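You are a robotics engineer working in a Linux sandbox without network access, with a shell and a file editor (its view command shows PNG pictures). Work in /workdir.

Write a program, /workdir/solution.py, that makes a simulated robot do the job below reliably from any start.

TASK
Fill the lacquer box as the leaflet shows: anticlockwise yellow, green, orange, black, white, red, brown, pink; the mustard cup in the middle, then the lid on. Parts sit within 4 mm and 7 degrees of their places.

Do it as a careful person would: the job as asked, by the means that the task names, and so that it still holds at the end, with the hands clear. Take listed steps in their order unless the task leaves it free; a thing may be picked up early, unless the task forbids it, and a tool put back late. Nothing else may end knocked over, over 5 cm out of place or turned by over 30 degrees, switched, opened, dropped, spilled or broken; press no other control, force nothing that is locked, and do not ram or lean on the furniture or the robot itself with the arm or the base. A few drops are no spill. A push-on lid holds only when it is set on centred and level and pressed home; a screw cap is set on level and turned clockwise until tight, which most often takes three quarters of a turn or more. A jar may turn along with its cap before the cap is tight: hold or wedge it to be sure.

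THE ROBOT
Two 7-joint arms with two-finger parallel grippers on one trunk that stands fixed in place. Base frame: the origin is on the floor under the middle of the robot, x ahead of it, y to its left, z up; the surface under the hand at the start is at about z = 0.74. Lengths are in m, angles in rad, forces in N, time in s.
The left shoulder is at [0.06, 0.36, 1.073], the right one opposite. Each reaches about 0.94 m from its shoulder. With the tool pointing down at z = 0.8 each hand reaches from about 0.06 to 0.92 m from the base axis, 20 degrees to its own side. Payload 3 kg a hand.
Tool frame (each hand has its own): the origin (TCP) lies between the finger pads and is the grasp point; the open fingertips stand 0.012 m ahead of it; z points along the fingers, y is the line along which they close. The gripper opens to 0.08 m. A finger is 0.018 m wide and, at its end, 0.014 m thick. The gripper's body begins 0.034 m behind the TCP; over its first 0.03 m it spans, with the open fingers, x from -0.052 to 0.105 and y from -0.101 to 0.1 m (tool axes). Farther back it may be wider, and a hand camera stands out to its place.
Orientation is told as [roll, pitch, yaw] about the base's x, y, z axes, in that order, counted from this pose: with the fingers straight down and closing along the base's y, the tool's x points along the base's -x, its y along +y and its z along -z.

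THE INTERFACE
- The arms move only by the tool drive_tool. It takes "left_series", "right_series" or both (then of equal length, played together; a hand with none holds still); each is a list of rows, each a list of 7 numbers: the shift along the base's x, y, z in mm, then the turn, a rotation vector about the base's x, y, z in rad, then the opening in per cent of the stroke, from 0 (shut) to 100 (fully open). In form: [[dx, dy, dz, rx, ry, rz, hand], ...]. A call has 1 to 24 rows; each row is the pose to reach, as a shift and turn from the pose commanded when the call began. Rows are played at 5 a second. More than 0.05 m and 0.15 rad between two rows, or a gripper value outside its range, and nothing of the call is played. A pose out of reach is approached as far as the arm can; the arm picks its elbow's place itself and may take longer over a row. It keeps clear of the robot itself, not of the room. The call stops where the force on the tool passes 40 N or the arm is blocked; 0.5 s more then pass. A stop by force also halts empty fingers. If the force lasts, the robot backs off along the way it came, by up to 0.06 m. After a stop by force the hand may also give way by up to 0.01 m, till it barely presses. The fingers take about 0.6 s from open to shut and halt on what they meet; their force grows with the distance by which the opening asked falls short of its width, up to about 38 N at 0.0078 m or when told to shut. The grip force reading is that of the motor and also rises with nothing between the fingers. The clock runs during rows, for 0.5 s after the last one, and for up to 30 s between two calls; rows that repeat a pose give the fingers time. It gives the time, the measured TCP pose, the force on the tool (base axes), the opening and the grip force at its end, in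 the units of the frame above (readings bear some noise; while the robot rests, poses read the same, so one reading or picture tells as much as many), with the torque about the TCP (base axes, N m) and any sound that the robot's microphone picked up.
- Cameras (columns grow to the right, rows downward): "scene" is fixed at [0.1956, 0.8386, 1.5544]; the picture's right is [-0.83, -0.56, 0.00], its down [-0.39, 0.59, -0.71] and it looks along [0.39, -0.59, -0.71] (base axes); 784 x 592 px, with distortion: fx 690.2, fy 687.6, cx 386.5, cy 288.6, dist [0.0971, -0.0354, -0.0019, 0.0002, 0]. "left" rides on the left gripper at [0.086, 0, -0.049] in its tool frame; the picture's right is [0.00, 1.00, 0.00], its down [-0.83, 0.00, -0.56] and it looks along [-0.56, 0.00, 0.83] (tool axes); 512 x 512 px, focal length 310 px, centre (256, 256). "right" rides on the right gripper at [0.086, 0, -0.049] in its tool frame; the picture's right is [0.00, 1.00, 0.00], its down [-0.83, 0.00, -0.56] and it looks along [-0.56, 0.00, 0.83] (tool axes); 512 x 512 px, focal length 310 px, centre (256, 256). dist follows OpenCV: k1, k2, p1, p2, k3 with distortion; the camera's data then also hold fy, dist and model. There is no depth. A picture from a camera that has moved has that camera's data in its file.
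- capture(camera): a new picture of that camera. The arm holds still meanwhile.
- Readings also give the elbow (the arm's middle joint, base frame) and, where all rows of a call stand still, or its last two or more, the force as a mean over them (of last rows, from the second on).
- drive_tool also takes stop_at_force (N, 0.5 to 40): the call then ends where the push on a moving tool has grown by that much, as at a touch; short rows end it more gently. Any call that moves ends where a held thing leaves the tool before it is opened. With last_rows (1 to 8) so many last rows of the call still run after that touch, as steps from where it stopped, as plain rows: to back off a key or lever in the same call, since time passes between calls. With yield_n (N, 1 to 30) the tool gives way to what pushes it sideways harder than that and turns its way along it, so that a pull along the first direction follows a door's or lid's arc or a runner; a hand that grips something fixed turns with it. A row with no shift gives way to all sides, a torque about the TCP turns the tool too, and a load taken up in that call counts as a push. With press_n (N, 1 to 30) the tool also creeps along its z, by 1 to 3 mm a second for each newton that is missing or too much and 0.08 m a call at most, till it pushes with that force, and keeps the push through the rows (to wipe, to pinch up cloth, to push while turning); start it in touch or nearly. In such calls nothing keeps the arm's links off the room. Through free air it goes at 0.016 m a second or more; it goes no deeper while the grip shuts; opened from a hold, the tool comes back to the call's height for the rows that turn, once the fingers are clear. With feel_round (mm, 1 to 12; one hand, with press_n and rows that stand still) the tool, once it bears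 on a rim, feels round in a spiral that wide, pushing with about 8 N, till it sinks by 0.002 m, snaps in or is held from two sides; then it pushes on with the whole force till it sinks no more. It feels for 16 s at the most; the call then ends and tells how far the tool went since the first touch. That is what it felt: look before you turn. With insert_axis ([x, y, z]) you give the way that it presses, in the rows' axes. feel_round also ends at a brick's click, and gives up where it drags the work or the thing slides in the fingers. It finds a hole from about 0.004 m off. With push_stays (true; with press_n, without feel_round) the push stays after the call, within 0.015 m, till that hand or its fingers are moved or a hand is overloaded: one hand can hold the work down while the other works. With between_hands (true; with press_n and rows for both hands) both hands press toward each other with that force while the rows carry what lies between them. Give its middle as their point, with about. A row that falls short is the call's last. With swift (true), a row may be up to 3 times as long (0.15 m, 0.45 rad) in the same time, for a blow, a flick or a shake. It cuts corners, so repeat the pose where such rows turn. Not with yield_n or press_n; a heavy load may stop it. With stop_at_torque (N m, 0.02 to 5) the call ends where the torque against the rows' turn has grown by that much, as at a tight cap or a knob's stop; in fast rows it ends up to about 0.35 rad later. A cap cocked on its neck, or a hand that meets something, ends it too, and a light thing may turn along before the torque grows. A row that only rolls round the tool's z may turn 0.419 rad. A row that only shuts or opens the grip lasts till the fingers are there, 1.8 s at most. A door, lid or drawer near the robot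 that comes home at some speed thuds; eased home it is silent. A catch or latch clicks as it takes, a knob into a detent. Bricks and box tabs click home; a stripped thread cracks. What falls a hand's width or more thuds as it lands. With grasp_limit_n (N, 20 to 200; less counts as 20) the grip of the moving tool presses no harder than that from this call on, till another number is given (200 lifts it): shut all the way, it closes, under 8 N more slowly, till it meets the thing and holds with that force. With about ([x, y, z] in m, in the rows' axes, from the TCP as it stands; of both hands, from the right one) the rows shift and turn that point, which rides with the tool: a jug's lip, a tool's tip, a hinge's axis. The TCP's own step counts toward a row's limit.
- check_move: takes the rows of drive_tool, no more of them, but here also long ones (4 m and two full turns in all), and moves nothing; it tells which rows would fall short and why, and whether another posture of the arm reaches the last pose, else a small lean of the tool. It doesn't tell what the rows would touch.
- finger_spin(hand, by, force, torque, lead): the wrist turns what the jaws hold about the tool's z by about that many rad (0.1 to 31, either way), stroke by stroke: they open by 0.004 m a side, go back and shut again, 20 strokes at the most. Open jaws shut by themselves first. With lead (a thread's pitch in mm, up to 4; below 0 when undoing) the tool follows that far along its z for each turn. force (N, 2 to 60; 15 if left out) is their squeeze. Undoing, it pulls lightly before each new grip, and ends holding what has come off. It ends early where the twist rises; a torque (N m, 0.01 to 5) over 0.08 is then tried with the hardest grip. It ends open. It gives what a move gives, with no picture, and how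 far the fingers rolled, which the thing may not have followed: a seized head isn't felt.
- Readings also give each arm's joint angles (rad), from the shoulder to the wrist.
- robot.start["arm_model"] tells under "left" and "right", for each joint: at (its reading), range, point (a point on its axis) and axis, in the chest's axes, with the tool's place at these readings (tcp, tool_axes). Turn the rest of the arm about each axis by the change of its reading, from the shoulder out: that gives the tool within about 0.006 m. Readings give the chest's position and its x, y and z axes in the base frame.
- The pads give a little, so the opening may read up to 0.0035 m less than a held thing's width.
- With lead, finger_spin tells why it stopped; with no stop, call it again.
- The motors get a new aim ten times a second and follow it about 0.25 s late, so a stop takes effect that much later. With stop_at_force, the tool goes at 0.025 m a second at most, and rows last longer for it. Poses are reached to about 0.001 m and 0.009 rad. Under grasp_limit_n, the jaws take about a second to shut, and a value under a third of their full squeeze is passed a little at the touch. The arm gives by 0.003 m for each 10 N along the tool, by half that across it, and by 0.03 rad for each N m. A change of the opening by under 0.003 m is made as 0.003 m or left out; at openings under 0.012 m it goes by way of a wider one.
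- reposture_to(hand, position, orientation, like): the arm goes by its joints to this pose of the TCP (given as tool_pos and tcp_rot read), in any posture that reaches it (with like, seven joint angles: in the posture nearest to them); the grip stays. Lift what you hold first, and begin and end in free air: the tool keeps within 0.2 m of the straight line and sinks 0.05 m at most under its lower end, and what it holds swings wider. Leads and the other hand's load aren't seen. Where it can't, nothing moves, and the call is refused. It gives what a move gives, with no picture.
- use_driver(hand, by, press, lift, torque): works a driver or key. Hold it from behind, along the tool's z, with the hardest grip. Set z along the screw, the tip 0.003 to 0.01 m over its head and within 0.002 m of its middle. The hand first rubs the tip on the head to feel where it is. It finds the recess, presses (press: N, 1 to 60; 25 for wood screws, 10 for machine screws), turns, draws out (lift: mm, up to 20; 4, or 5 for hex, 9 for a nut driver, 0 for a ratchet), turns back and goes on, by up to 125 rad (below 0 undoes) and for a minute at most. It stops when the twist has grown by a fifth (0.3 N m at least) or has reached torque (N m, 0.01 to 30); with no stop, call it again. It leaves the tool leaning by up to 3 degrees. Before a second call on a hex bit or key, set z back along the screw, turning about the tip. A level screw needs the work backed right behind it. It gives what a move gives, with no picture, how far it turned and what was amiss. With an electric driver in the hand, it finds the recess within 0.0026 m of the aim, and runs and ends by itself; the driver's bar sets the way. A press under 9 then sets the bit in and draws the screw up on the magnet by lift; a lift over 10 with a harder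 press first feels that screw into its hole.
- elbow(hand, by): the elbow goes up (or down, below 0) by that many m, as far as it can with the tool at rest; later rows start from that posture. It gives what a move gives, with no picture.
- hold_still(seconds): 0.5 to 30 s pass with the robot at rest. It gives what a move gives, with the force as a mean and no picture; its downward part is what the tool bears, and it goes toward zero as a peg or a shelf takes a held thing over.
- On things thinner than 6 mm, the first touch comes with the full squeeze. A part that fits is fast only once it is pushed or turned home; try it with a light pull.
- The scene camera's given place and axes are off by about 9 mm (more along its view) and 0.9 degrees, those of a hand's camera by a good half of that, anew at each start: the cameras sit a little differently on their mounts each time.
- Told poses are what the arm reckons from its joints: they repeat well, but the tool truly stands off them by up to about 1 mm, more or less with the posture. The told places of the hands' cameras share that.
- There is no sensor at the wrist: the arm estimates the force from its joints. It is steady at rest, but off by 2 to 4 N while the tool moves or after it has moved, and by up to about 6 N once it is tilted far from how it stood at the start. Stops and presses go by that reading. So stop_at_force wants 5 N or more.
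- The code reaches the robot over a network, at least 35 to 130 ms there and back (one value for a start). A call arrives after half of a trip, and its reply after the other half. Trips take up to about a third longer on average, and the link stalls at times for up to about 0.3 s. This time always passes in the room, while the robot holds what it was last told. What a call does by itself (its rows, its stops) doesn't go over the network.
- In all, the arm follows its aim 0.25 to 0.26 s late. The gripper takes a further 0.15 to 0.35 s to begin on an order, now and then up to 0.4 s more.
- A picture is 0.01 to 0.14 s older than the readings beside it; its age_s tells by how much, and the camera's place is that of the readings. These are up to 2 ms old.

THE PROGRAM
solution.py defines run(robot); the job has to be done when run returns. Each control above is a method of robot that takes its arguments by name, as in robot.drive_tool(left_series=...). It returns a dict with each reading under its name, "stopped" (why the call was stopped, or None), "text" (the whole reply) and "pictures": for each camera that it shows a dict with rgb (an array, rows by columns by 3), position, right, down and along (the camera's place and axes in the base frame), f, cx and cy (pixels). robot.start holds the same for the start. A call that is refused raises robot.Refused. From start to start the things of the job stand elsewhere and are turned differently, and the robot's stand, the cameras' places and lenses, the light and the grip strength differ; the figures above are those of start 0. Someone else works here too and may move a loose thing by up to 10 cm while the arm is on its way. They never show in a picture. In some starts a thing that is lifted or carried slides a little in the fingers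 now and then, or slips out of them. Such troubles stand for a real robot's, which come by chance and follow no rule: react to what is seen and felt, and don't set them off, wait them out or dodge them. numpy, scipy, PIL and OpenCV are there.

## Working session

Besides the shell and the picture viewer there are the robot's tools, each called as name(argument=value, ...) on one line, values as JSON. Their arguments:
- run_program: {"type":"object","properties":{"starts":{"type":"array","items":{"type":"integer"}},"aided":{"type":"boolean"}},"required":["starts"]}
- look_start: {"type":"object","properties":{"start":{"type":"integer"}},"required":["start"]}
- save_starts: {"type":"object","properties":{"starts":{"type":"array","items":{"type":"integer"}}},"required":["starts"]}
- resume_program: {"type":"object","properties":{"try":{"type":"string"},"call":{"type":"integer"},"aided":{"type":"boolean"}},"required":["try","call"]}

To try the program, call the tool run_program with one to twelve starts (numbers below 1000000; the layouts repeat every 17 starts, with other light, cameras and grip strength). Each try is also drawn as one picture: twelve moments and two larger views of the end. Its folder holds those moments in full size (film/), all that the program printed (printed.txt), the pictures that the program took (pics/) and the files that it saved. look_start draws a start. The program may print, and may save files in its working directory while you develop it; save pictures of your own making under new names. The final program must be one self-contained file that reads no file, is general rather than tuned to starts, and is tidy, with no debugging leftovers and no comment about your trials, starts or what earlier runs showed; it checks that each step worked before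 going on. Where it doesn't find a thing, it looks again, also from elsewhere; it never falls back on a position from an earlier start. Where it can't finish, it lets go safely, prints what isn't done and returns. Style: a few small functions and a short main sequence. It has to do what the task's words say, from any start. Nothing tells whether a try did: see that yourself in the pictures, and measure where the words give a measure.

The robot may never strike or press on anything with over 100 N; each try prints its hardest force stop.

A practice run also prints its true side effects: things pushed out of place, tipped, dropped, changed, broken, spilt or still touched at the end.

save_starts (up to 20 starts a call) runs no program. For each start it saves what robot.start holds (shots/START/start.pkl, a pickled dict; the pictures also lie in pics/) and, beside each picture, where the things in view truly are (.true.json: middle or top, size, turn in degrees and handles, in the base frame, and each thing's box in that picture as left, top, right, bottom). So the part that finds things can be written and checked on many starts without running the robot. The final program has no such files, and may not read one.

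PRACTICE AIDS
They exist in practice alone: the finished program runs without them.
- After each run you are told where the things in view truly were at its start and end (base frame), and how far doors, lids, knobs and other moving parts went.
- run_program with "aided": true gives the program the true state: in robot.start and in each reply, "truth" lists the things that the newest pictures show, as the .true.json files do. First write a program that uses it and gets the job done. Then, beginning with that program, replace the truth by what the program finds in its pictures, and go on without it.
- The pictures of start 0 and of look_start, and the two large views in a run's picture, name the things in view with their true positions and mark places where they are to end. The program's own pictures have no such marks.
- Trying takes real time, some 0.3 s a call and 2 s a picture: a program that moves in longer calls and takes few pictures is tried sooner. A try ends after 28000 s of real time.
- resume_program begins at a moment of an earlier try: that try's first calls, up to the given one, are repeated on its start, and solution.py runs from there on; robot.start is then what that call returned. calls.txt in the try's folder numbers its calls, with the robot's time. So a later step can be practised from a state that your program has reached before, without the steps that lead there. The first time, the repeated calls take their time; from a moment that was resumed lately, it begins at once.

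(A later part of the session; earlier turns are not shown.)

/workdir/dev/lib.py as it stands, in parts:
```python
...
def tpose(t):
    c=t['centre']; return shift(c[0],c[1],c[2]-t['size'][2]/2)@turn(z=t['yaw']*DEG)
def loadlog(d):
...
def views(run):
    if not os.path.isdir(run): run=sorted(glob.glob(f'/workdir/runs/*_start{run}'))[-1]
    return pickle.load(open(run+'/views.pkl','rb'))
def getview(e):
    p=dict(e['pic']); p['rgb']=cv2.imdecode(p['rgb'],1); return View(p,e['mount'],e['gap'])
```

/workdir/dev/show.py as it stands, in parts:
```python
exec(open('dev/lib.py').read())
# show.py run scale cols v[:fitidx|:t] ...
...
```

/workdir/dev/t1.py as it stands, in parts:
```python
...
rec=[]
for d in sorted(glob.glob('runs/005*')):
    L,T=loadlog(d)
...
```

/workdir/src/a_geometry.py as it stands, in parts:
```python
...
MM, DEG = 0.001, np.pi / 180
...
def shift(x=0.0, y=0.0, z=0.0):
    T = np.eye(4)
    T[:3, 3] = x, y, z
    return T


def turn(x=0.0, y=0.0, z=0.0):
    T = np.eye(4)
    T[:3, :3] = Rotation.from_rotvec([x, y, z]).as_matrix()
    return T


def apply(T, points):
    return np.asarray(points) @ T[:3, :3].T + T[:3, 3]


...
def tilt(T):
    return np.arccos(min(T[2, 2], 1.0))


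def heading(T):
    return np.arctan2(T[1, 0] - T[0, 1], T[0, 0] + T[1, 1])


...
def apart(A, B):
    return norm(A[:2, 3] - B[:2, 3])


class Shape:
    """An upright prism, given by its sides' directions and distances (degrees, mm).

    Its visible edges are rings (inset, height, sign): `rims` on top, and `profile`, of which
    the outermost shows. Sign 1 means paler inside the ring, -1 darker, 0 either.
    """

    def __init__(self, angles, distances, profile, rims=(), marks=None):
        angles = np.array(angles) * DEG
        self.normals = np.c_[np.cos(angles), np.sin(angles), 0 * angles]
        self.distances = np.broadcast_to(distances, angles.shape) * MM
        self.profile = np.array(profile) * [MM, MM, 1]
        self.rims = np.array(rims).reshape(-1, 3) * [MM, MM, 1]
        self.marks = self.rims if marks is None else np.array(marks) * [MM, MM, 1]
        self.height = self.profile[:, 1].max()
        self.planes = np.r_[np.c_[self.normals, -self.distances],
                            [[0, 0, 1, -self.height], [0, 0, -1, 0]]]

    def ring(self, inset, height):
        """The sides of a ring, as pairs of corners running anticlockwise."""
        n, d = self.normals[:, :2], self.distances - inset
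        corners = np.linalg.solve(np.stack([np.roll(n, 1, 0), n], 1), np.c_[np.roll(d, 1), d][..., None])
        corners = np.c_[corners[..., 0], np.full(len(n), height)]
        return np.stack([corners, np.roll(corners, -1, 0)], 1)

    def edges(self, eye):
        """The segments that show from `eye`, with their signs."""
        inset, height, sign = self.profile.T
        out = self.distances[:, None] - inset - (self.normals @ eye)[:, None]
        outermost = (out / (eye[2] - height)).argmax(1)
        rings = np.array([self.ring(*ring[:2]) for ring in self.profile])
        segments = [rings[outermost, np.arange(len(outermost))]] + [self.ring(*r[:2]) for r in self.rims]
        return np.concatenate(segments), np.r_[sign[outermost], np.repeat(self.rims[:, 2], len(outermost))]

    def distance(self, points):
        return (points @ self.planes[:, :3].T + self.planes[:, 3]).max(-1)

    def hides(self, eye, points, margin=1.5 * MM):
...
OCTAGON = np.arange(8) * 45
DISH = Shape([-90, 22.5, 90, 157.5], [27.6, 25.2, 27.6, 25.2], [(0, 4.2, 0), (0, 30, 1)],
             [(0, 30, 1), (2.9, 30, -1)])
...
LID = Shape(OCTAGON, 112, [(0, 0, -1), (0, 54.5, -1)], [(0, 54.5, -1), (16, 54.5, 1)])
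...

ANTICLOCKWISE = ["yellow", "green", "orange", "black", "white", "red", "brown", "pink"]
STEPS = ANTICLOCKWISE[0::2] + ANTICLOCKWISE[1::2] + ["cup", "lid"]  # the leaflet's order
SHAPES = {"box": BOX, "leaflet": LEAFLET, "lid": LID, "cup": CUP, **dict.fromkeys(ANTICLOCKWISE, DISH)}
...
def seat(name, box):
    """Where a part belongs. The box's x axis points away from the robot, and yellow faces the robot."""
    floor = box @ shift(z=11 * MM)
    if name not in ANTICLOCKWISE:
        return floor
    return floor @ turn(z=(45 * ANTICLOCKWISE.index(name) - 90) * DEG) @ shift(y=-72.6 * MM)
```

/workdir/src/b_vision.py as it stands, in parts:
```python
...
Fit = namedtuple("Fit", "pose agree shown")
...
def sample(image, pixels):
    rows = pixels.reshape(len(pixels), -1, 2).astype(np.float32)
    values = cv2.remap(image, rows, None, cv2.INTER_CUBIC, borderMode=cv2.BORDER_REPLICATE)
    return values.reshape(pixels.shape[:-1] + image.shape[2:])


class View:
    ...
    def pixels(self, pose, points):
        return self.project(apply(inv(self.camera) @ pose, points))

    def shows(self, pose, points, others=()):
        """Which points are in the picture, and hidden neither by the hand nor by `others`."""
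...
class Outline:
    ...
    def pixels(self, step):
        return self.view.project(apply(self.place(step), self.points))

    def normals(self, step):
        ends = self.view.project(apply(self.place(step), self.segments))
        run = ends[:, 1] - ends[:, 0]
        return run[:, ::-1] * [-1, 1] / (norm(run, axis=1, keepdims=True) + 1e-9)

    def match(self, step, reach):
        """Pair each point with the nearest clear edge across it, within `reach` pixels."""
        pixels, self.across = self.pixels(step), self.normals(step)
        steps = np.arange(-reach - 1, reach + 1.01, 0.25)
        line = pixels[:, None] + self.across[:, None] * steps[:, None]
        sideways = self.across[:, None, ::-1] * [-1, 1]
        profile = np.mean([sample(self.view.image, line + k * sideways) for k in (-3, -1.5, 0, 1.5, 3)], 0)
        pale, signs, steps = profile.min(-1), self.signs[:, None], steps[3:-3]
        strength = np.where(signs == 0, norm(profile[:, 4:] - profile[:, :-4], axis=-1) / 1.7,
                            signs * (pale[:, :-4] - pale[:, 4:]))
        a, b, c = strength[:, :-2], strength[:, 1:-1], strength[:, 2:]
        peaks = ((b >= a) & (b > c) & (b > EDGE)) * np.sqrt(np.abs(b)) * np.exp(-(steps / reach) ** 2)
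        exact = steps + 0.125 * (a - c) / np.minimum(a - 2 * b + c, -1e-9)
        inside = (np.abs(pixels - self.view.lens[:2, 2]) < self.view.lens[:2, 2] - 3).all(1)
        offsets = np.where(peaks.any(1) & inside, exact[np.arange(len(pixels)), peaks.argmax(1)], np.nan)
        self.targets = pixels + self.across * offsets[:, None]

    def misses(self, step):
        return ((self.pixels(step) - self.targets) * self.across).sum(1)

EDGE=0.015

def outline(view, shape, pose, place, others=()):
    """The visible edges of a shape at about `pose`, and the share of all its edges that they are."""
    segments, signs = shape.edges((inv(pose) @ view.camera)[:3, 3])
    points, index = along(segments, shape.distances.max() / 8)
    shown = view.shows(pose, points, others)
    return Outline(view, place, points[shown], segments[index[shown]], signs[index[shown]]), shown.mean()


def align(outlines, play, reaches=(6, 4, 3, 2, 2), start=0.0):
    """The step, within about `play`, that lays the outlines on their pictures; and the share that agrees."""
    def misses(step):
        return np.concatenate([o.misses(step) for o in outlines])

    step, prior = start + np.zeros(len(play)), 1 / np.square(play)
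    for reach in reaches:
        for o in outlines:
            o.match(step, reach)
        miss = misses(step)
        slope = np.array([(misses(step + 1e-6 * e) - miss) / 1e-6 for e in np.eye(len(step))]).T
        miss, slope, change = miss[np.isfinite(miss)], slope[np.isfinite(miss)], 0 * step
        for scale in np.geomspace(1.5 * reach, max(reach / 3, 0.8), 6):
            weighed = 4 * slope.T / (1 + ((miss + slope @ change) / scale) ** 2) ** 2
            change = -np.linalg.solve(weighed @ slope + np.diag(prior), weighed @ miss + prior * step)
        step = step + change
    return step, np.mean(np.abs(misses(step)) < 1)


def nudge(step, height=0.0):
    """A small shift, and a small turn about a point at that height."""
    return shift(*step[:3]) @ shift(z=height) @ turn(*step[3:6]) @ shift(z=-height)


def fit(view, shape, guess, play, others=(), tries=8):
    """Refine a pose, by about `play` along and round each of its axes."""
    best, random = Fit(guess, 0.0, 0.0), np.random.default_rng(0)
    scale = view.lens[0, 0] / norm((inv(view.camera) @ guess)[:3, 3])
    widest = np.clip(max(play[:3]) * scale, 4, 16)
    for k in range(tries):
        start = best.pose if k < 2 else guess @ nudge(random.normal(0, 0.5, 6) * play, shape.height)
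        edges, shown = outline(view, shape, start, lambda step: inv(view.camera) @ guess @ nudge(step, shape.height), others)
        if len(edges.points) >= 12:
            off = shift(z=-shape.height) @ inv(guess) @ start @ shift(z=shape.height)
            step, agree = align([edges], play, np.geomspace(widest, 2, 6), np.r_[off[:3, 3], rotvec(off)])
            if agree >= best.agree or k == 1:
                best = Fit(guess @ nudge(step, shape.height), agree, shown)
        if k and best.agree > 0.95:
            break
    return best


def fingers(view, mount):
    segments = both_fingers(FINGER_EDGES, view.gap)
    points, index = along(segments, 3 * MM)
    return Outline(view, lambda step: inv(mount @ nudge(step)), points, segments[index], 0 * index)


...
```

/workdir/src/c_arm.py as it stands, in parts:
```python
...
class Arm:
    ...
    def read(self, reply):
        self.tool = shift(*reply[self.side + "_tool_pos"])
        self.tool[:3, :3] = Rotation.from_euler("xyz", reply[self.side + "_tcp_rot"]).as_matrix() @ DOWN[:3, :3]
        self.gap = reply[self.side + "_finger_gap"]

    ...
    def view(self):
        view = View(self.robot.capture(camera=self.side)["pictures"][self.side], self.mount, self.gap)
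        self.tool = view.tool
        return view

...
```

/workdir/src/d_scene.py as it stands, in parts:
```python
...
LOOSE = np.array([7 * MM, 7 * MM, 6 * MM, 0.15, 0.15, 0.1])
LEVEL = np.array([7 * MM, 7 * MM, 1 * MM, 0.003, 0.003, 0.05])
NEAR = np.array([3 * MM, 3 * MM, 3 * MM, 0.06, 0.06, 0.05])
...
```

View /workdir/pics/a.png

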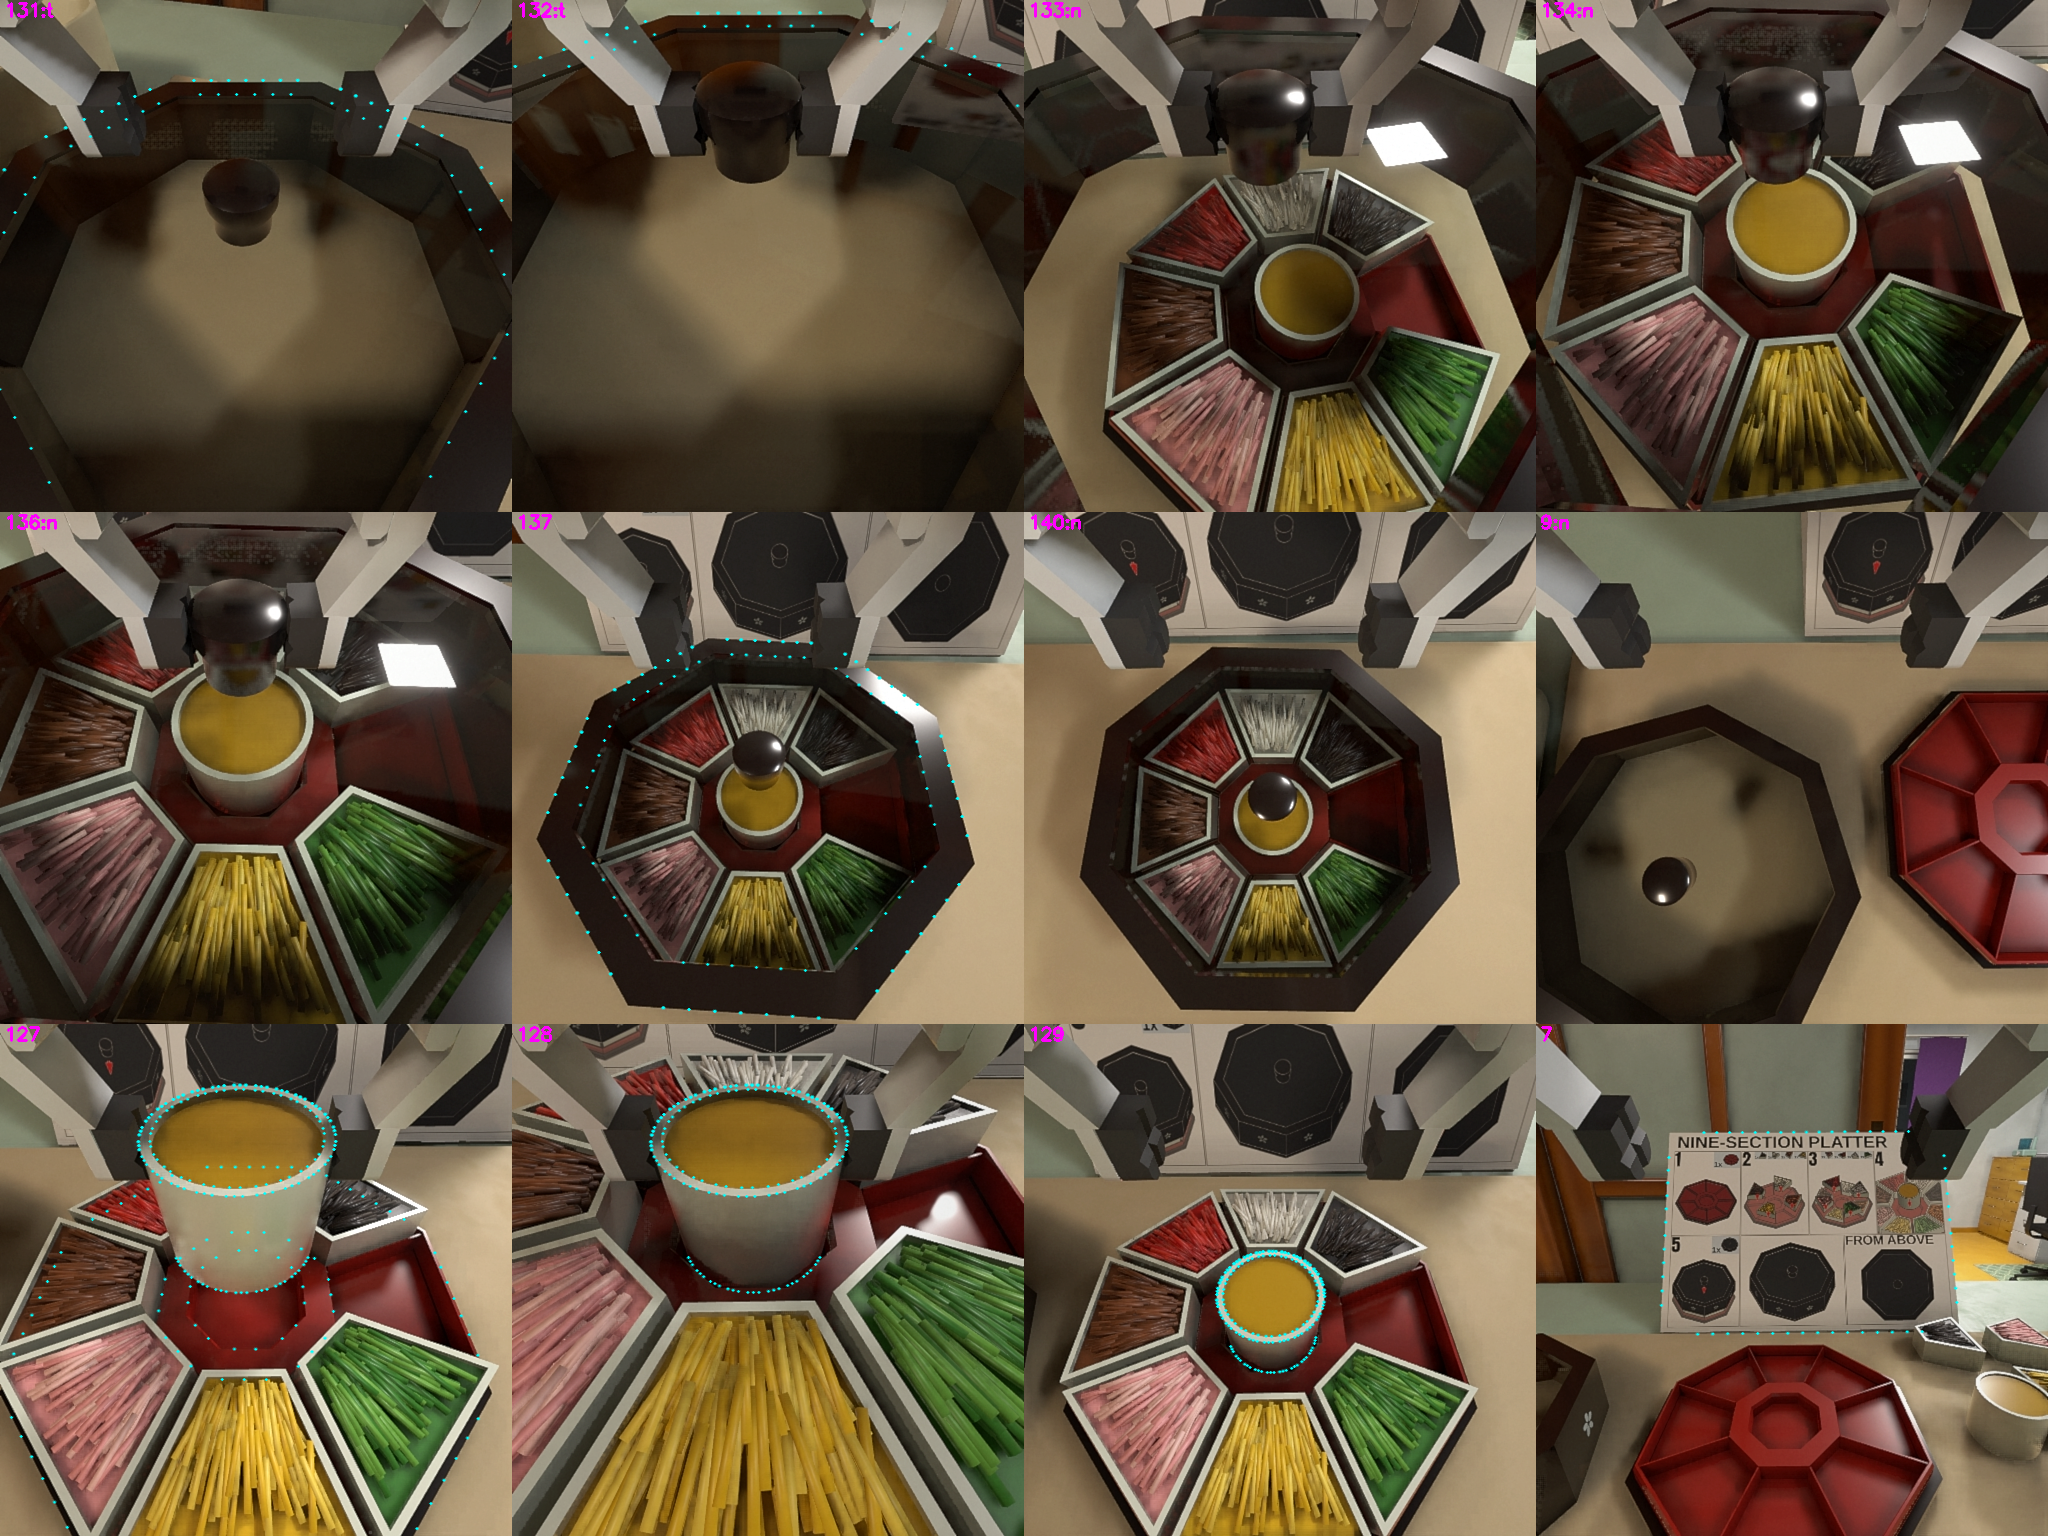

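```bash
cd /workdir; cat > dev/t5.py <<'E'
exec(open('dev/lib.py').read())
Vs=views('runs/006_start0'); S=[]
P0=shift(.617,.5402,.749)@turn(z=15.9*DEG)
for k in (9,17,130,131,132,15,16): S.append((getview(Vs[k]),P0))
for d in sorted(glob.glob('runs/005*')):
    L,T=loadlog(d)
    for k in (2,3):
        v=L[k]['view']; f=fit(v,LID,tpose(T['lid']),LEVEL)
        if f.shown>.5: S.append((v,f.pose))
A=np.arange(92,116,.25); Z=np.arange(-4,62,.25); out=[]
for grp in (S[:7],S[7:]):
  H=np.zeros((len(Z),len(A))); W=H.copy()
  for v,T in grp:
    g=np.linalg.norm(np.dstack([cv2.Sobel(v.image,-1,1,0),cv2.Sobel(v.image,-1,0,1)]),axis=-1); g=np.minimum(g,.35)
    for n in LID.normals:
        t=np.array([-n[1],n[0],0]); P=(A[None,:,None,None]*n+Z[:,None,None,None]*[0,0,1]+np.linspace(-32,32,9)[:,None]*t)*MM
        px=v.pixels(T,P); m=v.shows(T,P.reshape(-1,3)).reshape(P.shape[:-1]); H+=(sample(g,px)*m).sum(-1); W+=m.sum(-1)
  H/=W+1; out.append(cv2.resize(np.clip(H/H.max()*255,0,255).astype(np.uint8)[::-1],None,fx=4,fy=4,interpolation=cv2.INTER_CUBIC))
  Hs=cv2.GaussianBlur(H,(0,0),1)
  for j,i in np.argwhere((Hs==cv2.dilate(Hs,np.ones((9,9))))&(Hs>.5*Hs.max())): print(A[i],Z[j],round(Hs[j,i],3))
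  print()
im=cv2.applyColorMap(np.hstack(out),cv2.COLORMAP_INFERNO)
for z in range(0,61,10): cv2.putText(im,str(z),(0,int((62-z)*16)),0,.5,(255,255,255))
for a in range(96,116,4): cv2.putText(im,'|'+str(a),(int((a-92)*16),1050),0,.45,(255,255,255))
cv2.imwrite('pics/a.png',im)
E
python3 dev/t5.py
```

```text
106.75 -0.75 0.276
96.0 49.0 0.224
112.0 53.75 0.331
96.0 54.0 0.271

110.0 -4.0 0.251
106.5 1.0 0.255
104.5 5.0 0.258
115.75 14.75 0.181
114.0 23.75 0.19
113.75 28.75 0.195
113.75 31.75 0.197
114.0 38.25 0.19
96.0 50.25 0.275
96.25 54.75 0.297
112.0 55.5 0.352
```

View /workdir/pics/a.png

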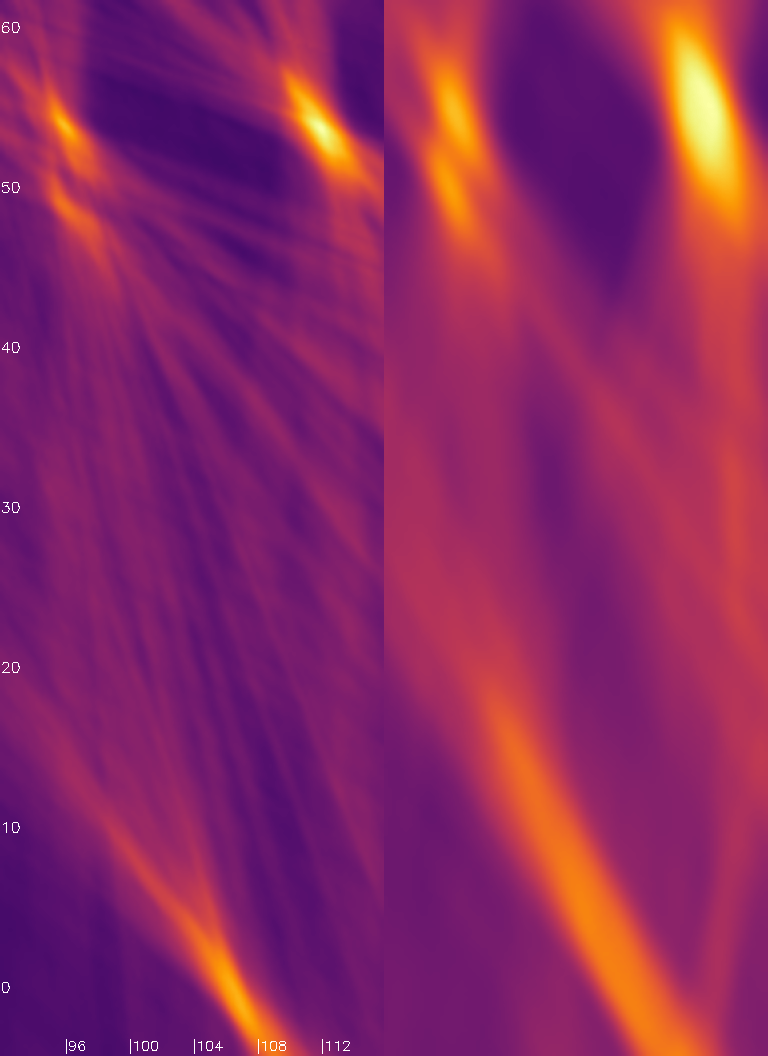

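```bash
cd /workdir; python3 - <<'E'
s=open('src/a_geometry.py').read()
a=s.index('class Shape:'); b=s.index('    def ring(')
s=s[:a]+'''class Shape:
    """An upright prism, given by its sides' directions and distances (degrees, mm).

    Its edges are rings (inset, height, sign). Sign 1 means paler inside the ring, -1 darker, 0 either.
    `rims` always show; of `outer` the outermost shows, of `inner` the innermost. `marks` are searched for.
    """

    def __init__(self, angles, distances, marks, outer, rims=(), inner=()):
        angles = np.array(angles) * DEG
        self.normals = np.c_[np.cos(angles), np.sin(angles), 0 * angles]
        self.distances = np.broadcast_to(distances, angles.shape) * MM
        self.marks, self.outer, self.rims, self.inner = (
            np.reshape(rings, (-1, 3)) * [MM, MM, 1] for rings in (marks, outer, rims, inner))
        self.height = self.outer[:, 1].max()
        self.planes = np.r_[np.c_[self.normals, -self.distances], [[0, 0, 1, -self.height], [0, 0, -1, 0]]]

'''+s[b:]
a=s.index('    def edges('); b=s.index('    def distance(')
s=s[:a]+'''    def edges(self, eye):
        """The segments that show from `eye`, with their signs."""
        segments, signs = [], []
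        for rings, way in [(self.outer, 1), (self.inner, -1)] + [(rim[None], 1) for rim in self.rims]:
            if len(rings):
                out = (self.distances - self.normals @ eye)[:, None] - rings[:, 0]
                chosen = (way * out / (eye[2] - rings[:, 1])).argmax(1)
                segments.append(np.array([self.ring(*ring[:2]) for ring in rings])[chosen, np.arange(len(chosen))])
                signs.append(rings[chosen, 2])
        return np.concatenate(segments), np.concatenate(signs)

'''+s[b:]
a=s.index('DISH = '); b=s.index('ANTICLOCKWISE = ')
s=s[:a]+'''DISH = Shape([-90, 22.5, 90, 157.5], [27.6, 25.2, 27.6, 25.2], marks=[(0, 30, 1), (2.9, 30, -1)],
             outer=[(0, 4.2, 0), (0, 30, 0)], rims=[(0, 30, 0), (2.9, 30, -1)])
CUP = Shape(np.arange(24) * 15, 26.9, marks=[(0, 46, 1), (3, 46, -1)],
            outer=[(0, 4.2, 0), (0, 46, 0)], rims=[(0, 46, 0), (3, 46, -1)])
BOX = Shape(OCTAGON, 112, marks=[(0, 11, -1)], rims=[(68.8, 21.7, 0), (82.7, 21.7, 0)],
            outer=[(0, 4.1, -1), (0, 11.15, -1), (4.2, 18.3, -1), (8.4, 23.3, -1)])
LID = Shape(OCTAGON, 112, marks=[(0, 54, -1)], rims=[(0, 54, 0), (16, 54, 0)],
            outer=[(0, 0, 0), (0, 54, 0)], inner=[(5.3, 0, 0), (16, 54, 0)])
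LEAFLET = Shape([0, 90, 180, 270], [153, 210, 153, 210], marks=[(0, 60, 0)], outer=[(0, 60, 0)])

'''+s[b:]
s=s.replace("shift(z=11 * MM)","shift(z=10 * MM)")
open('src/a_geometry.py','w').write(s)
E
cat > dev/bench.py <<'E'
exec(open('dev/lib.py').read())
np.set_printoptions(precision=2,suppress=True,linewidth=170)
def cases(runs,kinds):
    for run in runs:
        for k,e in enumerate(views(run)):
            T={n:tpose(t) for n,t in e['truth'].items() if n!='leaflet'}; v=None
            for n,t in e['truth'].items():
                if SHAPES[n] not in kinds or (t.get('tilt') or 0)>1: continue
                v=v or getview(e)
                if apart(T[n],v.tool)>(.09 if SHAPES[n] in (DISH,CUP) else .12): continue
                oth=[(SHAPES[m],p) for m,p in T.items() if m!=n and not (n=='lid' and m=='box')]
                if outline(v,SHAPES[n],T[n],None,oth)[1]>(.5 if SHAPES[n] in (DISH,CUP) else .1): yield run,k,n,v,T[n],oth,e['gap']
def bench(C,sig,play,**kw):
    rng=np.random.default_rng(1); R=[]; t=time.time()
    for run,k,n,v,T,oth,gap in C:
        sh=SHAPES[n]; g=T@nudge(rng.normal(0,1,6)*sig,sh.height); f=fit(v,sh,g,play,oth,**kw); D=inv(T)@f.pose
        e=apply(D,[0,0,sh.height/2])-[0,0,sh.height/2]
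        R.append((norm(e[:2])*1e3,e[2]*1e3,tilt(D)/DEG,abs(heading(D))/DEG*(sh is not CUP),f.agree,f.shown,run[-8:],k,n,gap))
    A=np.array([r[:6] for r in R]); bad=(A[:,0]>2.2)|(abs(A[:,1])>3)|(A[:,2]>3)|(A[:,3]>2)
    print(f'n {len(A)} bad {bad.sum()} t {(time.time()-t)/len(A):.2f} | xy',np.percentile(A[:,0],[50,90]),'z',np.percentile(A[:,1],[10,50,90]),'tilt',np.percentile(A[:,2],[50,90]),'q good',np.percentile(A[~bad,4],[0,2,10,50]))
    return [r for r,b in zip(R,bad) if b],sorted([r for r,b in zip(R,bad) if not b],key=lambda r:r[4])
def pr(R): 
    for r in R: print('   ',np.array(r[:6]),*r[6:])
E
cat > dev/t6.py <<'E'
exec(open('dev/bench.py').read())
C=list(cases(['runs/006_start0'],(DISH,CUP)))
for sig,play in ((np.array([1e-3]*3+[.01]*3),NEAR),(np.array([1e-3]*3+[.01]*3),LOOSE),(np.array([3e-3]*3+[.05]*3),LOOSE)):
    b,g=bench(C,sig,play); pr(b[:8]); print('  low'); pr(g[:3])
C=list(cases(['runs/006_start0'],(LID,)))
b,g=bench(C,np.array([2e-3]*3+[.01]*3),NEAR); pr(b+g)
E
python3 dev/t6.py
```

```text
n 135 bad 29 t 0.06 | xy [0.93 2.71] z [-2.57 -0.37  0.88] tilt [0.56 2.62] q good [0.71 0.82 0.89 1.  ]
    [ 3.38 -7.17  3.48  0.45  0.85  1.  ] 6_start0 10 green 0.0794
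    [ 2.78 -5.03  1.59  0.17  0.93  1.  ] 6_start0 25 yellow 0.0708
    [ 2.53 -1.23  0.36  0.04  0.91  0.69] 6_start0 30 yellow 0.0547
    [ 2.68 -1.79  2.44  3.29  0.85  0.56] 6_start0 35 yellow 0.0547
    [ 2.39 -0.59  3.47  1.61  0.91  0.59] 6_start0 44 yellow 0.0547
    [ 3.34 -1.84  2.83  4.02  0.87  0.6 ] 6_start0 56 yellow 0.0547
    [2.87 0.3  5.55 1.14 0.96 0.91] 6_start0 70 orange 0.0718
    [0.61 0.2  6.09 0.46 0.93 1.  ] 6_start0 75 orange 0.0646
  low
    [ 1.62 -2.17  2.71  0.    0.71  1.  ] 6_start0 125 cup 0.0718
    [ 1.46 -2.68  1.06  0.    0.79  0.78] 6_start0 126 cup 0.0533
    [ 2.04 -0.84  1.09  0.45  0.82  0.6 ] 6_start0 68 white 0.0547
n 135 bad 81 t 0.12 | xy [1.81 5.28] z [-7.87 -1.55  0.88] tilt [1.48 6.84] q good [0.8  0.85 0.88 1.  ]
    [ 3.47 -7.35  3.44  0.45  0.85  1.  ] 6_start0 10 green 0.0794
    [ 11.41 -20.25   6.97   1.01   0.8    1.  ] 6_start0 10 pink 0.0794
    [  7.16 -19.38   6.57   0.02   0.85   1.  ] 6_start0 11 orange 0.0794
    [  5.85 -18.52   6.87   1.21   0.87   1.  ] 6_start0 11 brown 0.0794
    [  6.25 -18.13   8.99   1.76   0.86   1.  ] 6_start0 14 pink 0.0794
    [  9.53 -11.29  21.42   0.53   0.91   1.  ] 6_start0 16 yellow 0.0794
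    [  3.25 -11.47   3.1    0.     0.78   1.  ] 6_start0 16 cup 0.0794
    [ 1.81 -6.16  0.2   0.35  0.94  1.  ] 6_start0 18 yellow 0.0799
  low
    [ 1.44 -2.67  1.06  0.    0.8   0.74] 6_start0 126 cup 0.0533
    [ 1.16 -1.79  0.51  0.07  0.84  0.65] 6_start0 66 white 0.0547
    [ 0.42 -0.56  0.79  1.08  0.85  0.59] 6_start0 95 yellow 0.0547
n 135 bad 102 t 0.14 | xy [2.72 6.37] z [-8.8  -3.2   0.63] tilt [2.17 6.72] q good [0.82 0.83 0.86 1.  ]
    [ 3.46 -7.34  3.44  0.45  0.85  1.  ] 6_start0 10 green 0.0794
    [ 11.4  -20.25   6.98   1.01   0.8    1.  ] 6_start0 10 pink 0.0794
    [  4.35 -13.99   5.38   0.39   0.86   1.  ] 6_start0 11 orange 0.0794
    [  5.85 -18.53   6.87   1.21   0.87   1.  ] 6_start0 11 brown 0.0794
    [  3.29 -12.13   0.64   0.17   0.79   1.  ] 6_start0 14 black 0.0794
    [  3.74 -10.09   0.31   0.12   0.95   1.  ] 6_start0 14 pink 0.0794
    [ 12.13 -21.3   21.78   0.62   0.96   1.  ] 6_start0 16 yellow 0.0794
    [  3.23 -11.5    3.06   0.     0.77   1.  ] 6_start0 16 cup 0.0794
  low
    [ 2.   -2.62  0.58  0.46  0.82  0.69] 6_start0 22 yellow 0.0607
    [ 1.3  -0.55  0.48  0.65  0.84  0.71] 6_start0 67 white 0.0547
    [ 1.68 -2.29  1.2   0.46  0.85  0.64] 6_start0 99 black 0.0547
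n 6 bad 0 t 0.04 | xy [0.54 0.79] z [-0.47 -0.2  -0.07] tilt [0.2  0.21] q good [0.86 0.86 0.9  0.97]
    [ 1.02 -0.16  0.2   0.27  0.86  0.32] 6_start0 132 lid 0.0276
    [0.42 0.02 0.2  0.15 0.95 0.88] 6_start0 17 lid 0.0799
    [ 0.27 -0.61  0.15  0.15  0.96  0.71] 6_start0 123 lid 0.0648
    [ 0.53 -0.24  0.12  0.11  0.97  0.7 ] 6_start0 9 lid 0.0799
    [ 0.54 -0.34  0.2   0.1   0.98  0.49] 6_start0 131 lid 0.06
    [ 0.55 -0.16  0.23  0.15  0.98  0.89] 6_start0 130 lid 0.06
```

```bash
cd /workdir; python3 - <<'E'
s=open('src/a_geometry.py').read()
s=s.replace("outer=[(0, 4.2, 0), (0, 30, 0)], rims=[(0, 30, 0), (2.9, 30, -1)]","outer=[(0, 4.2, 0), (0, 30, 1)], rims=[(0, 30, 1), (2.9, 30, -1)]")
s=s.replace("outer=[(0, 4.2, 0), (0, 46, 0)], rims=[(0, 46, 0), (3, 46, -1)]","outer=[(0, 4.2, 0), (0, 46, 1)], rims=[(0, 46, 1), (3, 46, -1)]")
open('src/a_geometry.py','w').write(s)
s=open('src/b_vision.py').read()
a=s.index('    def match(self'); b=s.index('    def misses(self')
s=s[:a]+'''    def match(self, step, reach):
        """Pair each point with the nearest clear edge across it, within `reach` pixels."""
        pixels, self.across = self.pixels(step), self.normals(step)
        steps = np.arange(-reach - 1, reach + 1.01, 0.5)
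        line = pixels[:, None] + self.across[:, None] * steps[:, None]
        sideways = self.across[:, None, ::-1] * [-1, 1]
        profile = np.mean([sample(self.view.image, line + k * sideways) for k in SIDE], 0)
        pale, steps = profile.min(-1), steps[2:-2]
        either = norm(profile[:, 2:] - profile[:, :-2], axis=-1) / 1.7
        signed = self.signs[:, None] * (pale[:, :-2] - pale[:, 2:])
        strength = np.where(self.signs[:, None] == 0, either, np.maximum(signed, LAM * either * (reach <= 2)))
        a, b, c = strength[:, :-2], strength[:, 1:-1], strength[:, 2:]
        peaks = ((b >= a) & (b > c) & (b > EDGE)) * np.abs(b) ** POW * np.exp(-(steps / reach) ** 2)
        exact = steps + 0.25 * (a - c) / np.minimum(a - 2 * b + c, -1e-9)
        inside = (np.abs(pixels - self.view.lens[:2, 2]) < self.view.lens[:2, 2] - 3).all(1)
        best = np.arange(len(pixels)), peaks.argmax(1)
        self.targets = pixels + self.across * np.where(peaks.any(1) & inside, exact[best], np.nan)[:, None]
        self.strength = b[best]

'''+s[b:]
s=s.replace("EDGE=0.015","EDGE=0.012;LAM=0.5;POW=0.5;SIDE=(-4,-2,0,2,4);SAT=0.06;STOP=0.95;MARG=0.01;TRUST=4;WID=16")
s=s.replace("weighed = 4 * slope.T","weighed = TRUST * slope.T")
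a=s.index('def fit('); b=s.index('def fingers(')
s=s[:a]+'''def fit(view, shape, guess, play, others=(), tries=8):
    """Refine a pose, by about `play` along and round each of its axes."""
    seen, random = inv(view.camera) @ guess, np.random.default_rng(0)
    widest = np.clip(max(play[:3]) * view.lens[0, 0] / norm(seen[:3, 3]), 4, WID)
    best, best_step, most = Fit(guess, 0.0, 0.0), np.zeros(6), -1
    for k in range(tries):
        start = best_step if k in (0, 1, 2, tries - 1) else random.normal(0, 0.5, 6) * play
        edges, shown = outline(view, shape, guess @ nudge(start, shape.height),
                               lambda step: seen @ nudge(step, shape.height), others)
        if len(edges.points) < 12:
            continue
        step, agree = align([edges], play, np.geomspace(widest if 0 < k < tries - 1 else 4, 2, 5).round(1), start)
        score = np.mean((np.abs(edges.misses(step)) < 1) * np.tanh(edges.strength / SAT))
        if score > most + MARG:
            best, best_step, most = Fit(guess @ nudge(step, shape.height), agree, shown), step, score
        if k and best.agree > STOP:
            break
    return best


'''+s[b:]
open('src/b_vision.py','w').write(s)
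E
cat > dev/t6.py <<'E'
exec(open('dev/bench.py').read())
C=list(cases(['runs/006_start0'],(DISH,CUP)))
for setting in sys.argv[1:]:
    old=dict(globals()); exec(setting); print(setting)
    for sig,play in ((np.array([1e-3]*3+[.01]*3),LOOSE),(np.array([3e-3]*3+[.05]*3),LOOSE)):
        b,g=bench(C,sig,play)
        if 'show' in setting: pr(b[:8]); print('  low'); pr(g[:3])
    for k in 'EDGE LAM POW SIDE SAT STOP MARG TRUST WID'.split(): globals()[k]=old[k]
E
export OMP_NUM_THREADS=1; (python3 dev/t6.py 'show=1' 'LAM=0' 'LAM=1' 'POW=1' > /tmp/o1 &) ; python3 dev/t6.py 'SIDE=(-8,-6,-4,-2,0,2,4,6,8)' 'SAT=.15' 'STOP=2' 'WID=10'; sleep 2; cat /tmp/o1
```

```text
SIDE=(-8,-6,-4,-2,0,2,4,6,8)
n 135 bad 11 t 0.05 | xy [0.79 1.53] z [-1.14 -0.21  0.88] tilt [0.45 1.25] q good [0.8  0.83 0.89 1.  ]
n 135 bad 46 t 0.07 | xy [0.95 5.85] z [-4.32 -0.24  1.36] tilt [0.65 7.26] q good [0.82 0.86 0.95 1.  ]
SAT=.15
n 135 bad 12 t 0.04 | xy [0.81 1.56] z [-1.   -0.21  0.97] tilt [0.47 1.26] q good [0.77 0.85 0.9  1.  ]
n 135 bad 47 t 0.05 | xy [1.01 4.63] z [-4.17 -0.25  1.28] tilt [0.67 6.82] q good [0.79 0.84 0.93 1.  ]
STOP=2
n 135 bad 13 t 0.09 | xy [0.81 1.53] z [-0.99 -0.2   0.97] tilt [0.47 1.43] q good [0.83 0.86 0.93 1.  ]
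n 135 bad 46 t 0.09 | xy [0.99 5.33] z [-4.17 -0.22  1.23] tilt [0.64 7.13] q good [0.79 0.84 0.95 1.  ]
WID=10
n 135 bad 14 t 0.03 | xy [0.81 1.74] z [-0.95 -0.19  1.08] tilt [0.48 1.42] q good [0.77 0.86 0.89 1.  ]
n 135 bad 62 t 0.05 | xy [1.23 6.42] z [-5.56 -0.33  1.34] tilt [1.2  8.01] q good [0.76 0.85 0.96 1.  ]
show=1
n 135 bad 13 t 0.04 | xy [0.81 1.53] z [-1.   -0.2   0.97] tilt [0.47 1.42] q good [0.83 0.86 0.93 1.  ]
    [ 3.99 -2.79  3.7   0.62  0.74  0.64] 6_start0 35 yellow 0.0547
    [1.24 0.45 4.98 3.22 0.75 0.66] 6_start0 42 yellow 0.0547
    [1.01 0.96 5.23 4.55 0.75 0.63] 6_start0 44 yellow 0.0547
    [0.99 1.05 5.71 3.94 0.78 0.58] 6_start0 56 yellow 0.0547
    [0.75 4.19 0.84 0.33 1.   0.95] 6_start0 78 white 0.0797
    [ 1.89 -3.54  2.04  0.99  0.9   0.68] 6_start0 81 brown 0.0547
    [ 1.2  -0.85  5.56  2.33  0.84  0.68] 6_start0 82 brown 0.0547
    [ 2.75 -1.56  0.91  0.67  0.98  0.58] 6_start0 101 black 0.0547
  low
    [ 1.44 -2.25  1.59  0.59  0.83  0.65] 6_start0 87 green 0.0547
    [ 0.74 -0.92  0.1   0.    0.85  0.76] 6_start0 126 cup 0.0533
    [ 0.63 -0.31  0.5   0.85  0.85  0.76] 6_start0 111 brown 0.0547
n 135 bad 48 t 0.05 | xy [1.01 5.33] z [-4.17 -0.24  1.32] tilt [0.67 7.13] q good [0.79 0.84 0.95 1.  ]
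    [ 13.86 -22.06  11.19   2.04   0.92   1.  ] 6_start0 14 pink 0.0794
    [ 3.57 -3.87  6.87  0.69  1.    1.  ] 6_start0 16 yellow 0.0794
    [2.12 2.43 5.86 2.22 0.8  0.64] 6_start0 22 yellow 0.0607
    [ 2.54 -0.82  4.14  1.04  0.81  1.  ] 6_start0 25 yellow 0.0708
    [ 3.62 -0.59  7.3   1.21  0.83  1.  ] 6_start0 27 yellow 0.0708
    [ 2.76 -0.77  4.16  1.08  0.83  1.  ] 6_start0 28 yellow 0.0708
    [ 3.46 -4.38  3.15  1.68  0.81  0.78] 6_start0 29 yellow 0.0547
    [1.16 0.04 5.25 3.74 0.73 0.57] 6_start0 31 yellow 0.0547
  low
    [ 2.2  -2.94  0.74  0.03  0.79  0.83] 6_start0 20 yellow 0.061
    [ 0.6  -0.36  0.68  0.91  0.83  0.79] 6_start0 111 brown 0.0547
    [ 0.68 -1.66  1.23  0.9   0.84  0.67] 6_start0 87 green 0.0547
LAM=0
n 135 bad 13 t 0.04 | xy [0.8  1.71] z [-0.91 -0.2   0.97] tilt [0.45 1.37] q good [0.69 0.81 0.87 1.  ]
n 135 bad 47 t 0.06 | xy [0.97 4.68] z [-4.46 -0.25  1.32] tilt [0.67 6.82] q good [0.68 0.82 0.9  1.  ]
LAM=1
n 135 bad 13 t 0.03 | xy [0.81 1.52] z [-0.96 -0.2   0.97] tilt [0.48 1.25] q good [0.87 0.88 0.95 1.  ]
n 135 bad 50 t 0.05 | xy [1.07 5.23] z [-4.5  -0.23  1.38] tilt [0.68 7.41] q good [0.85 0.88 0.96 1.  ]
POW=1
n 135 bad 7 t 0.03 | xy [0.8  1.51] z [-1.05 -0.22  0.94] tilt [0.48 1.24] q good [0.78 0.83 0.89 1.  ]
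n 135 bad 40 t 0.05 | xy [0.97 4.44] z [-3.65 -0.2   1.28] tilt [0.58 4.47] q good [0.8  0.85 0.95 1.  ]
```

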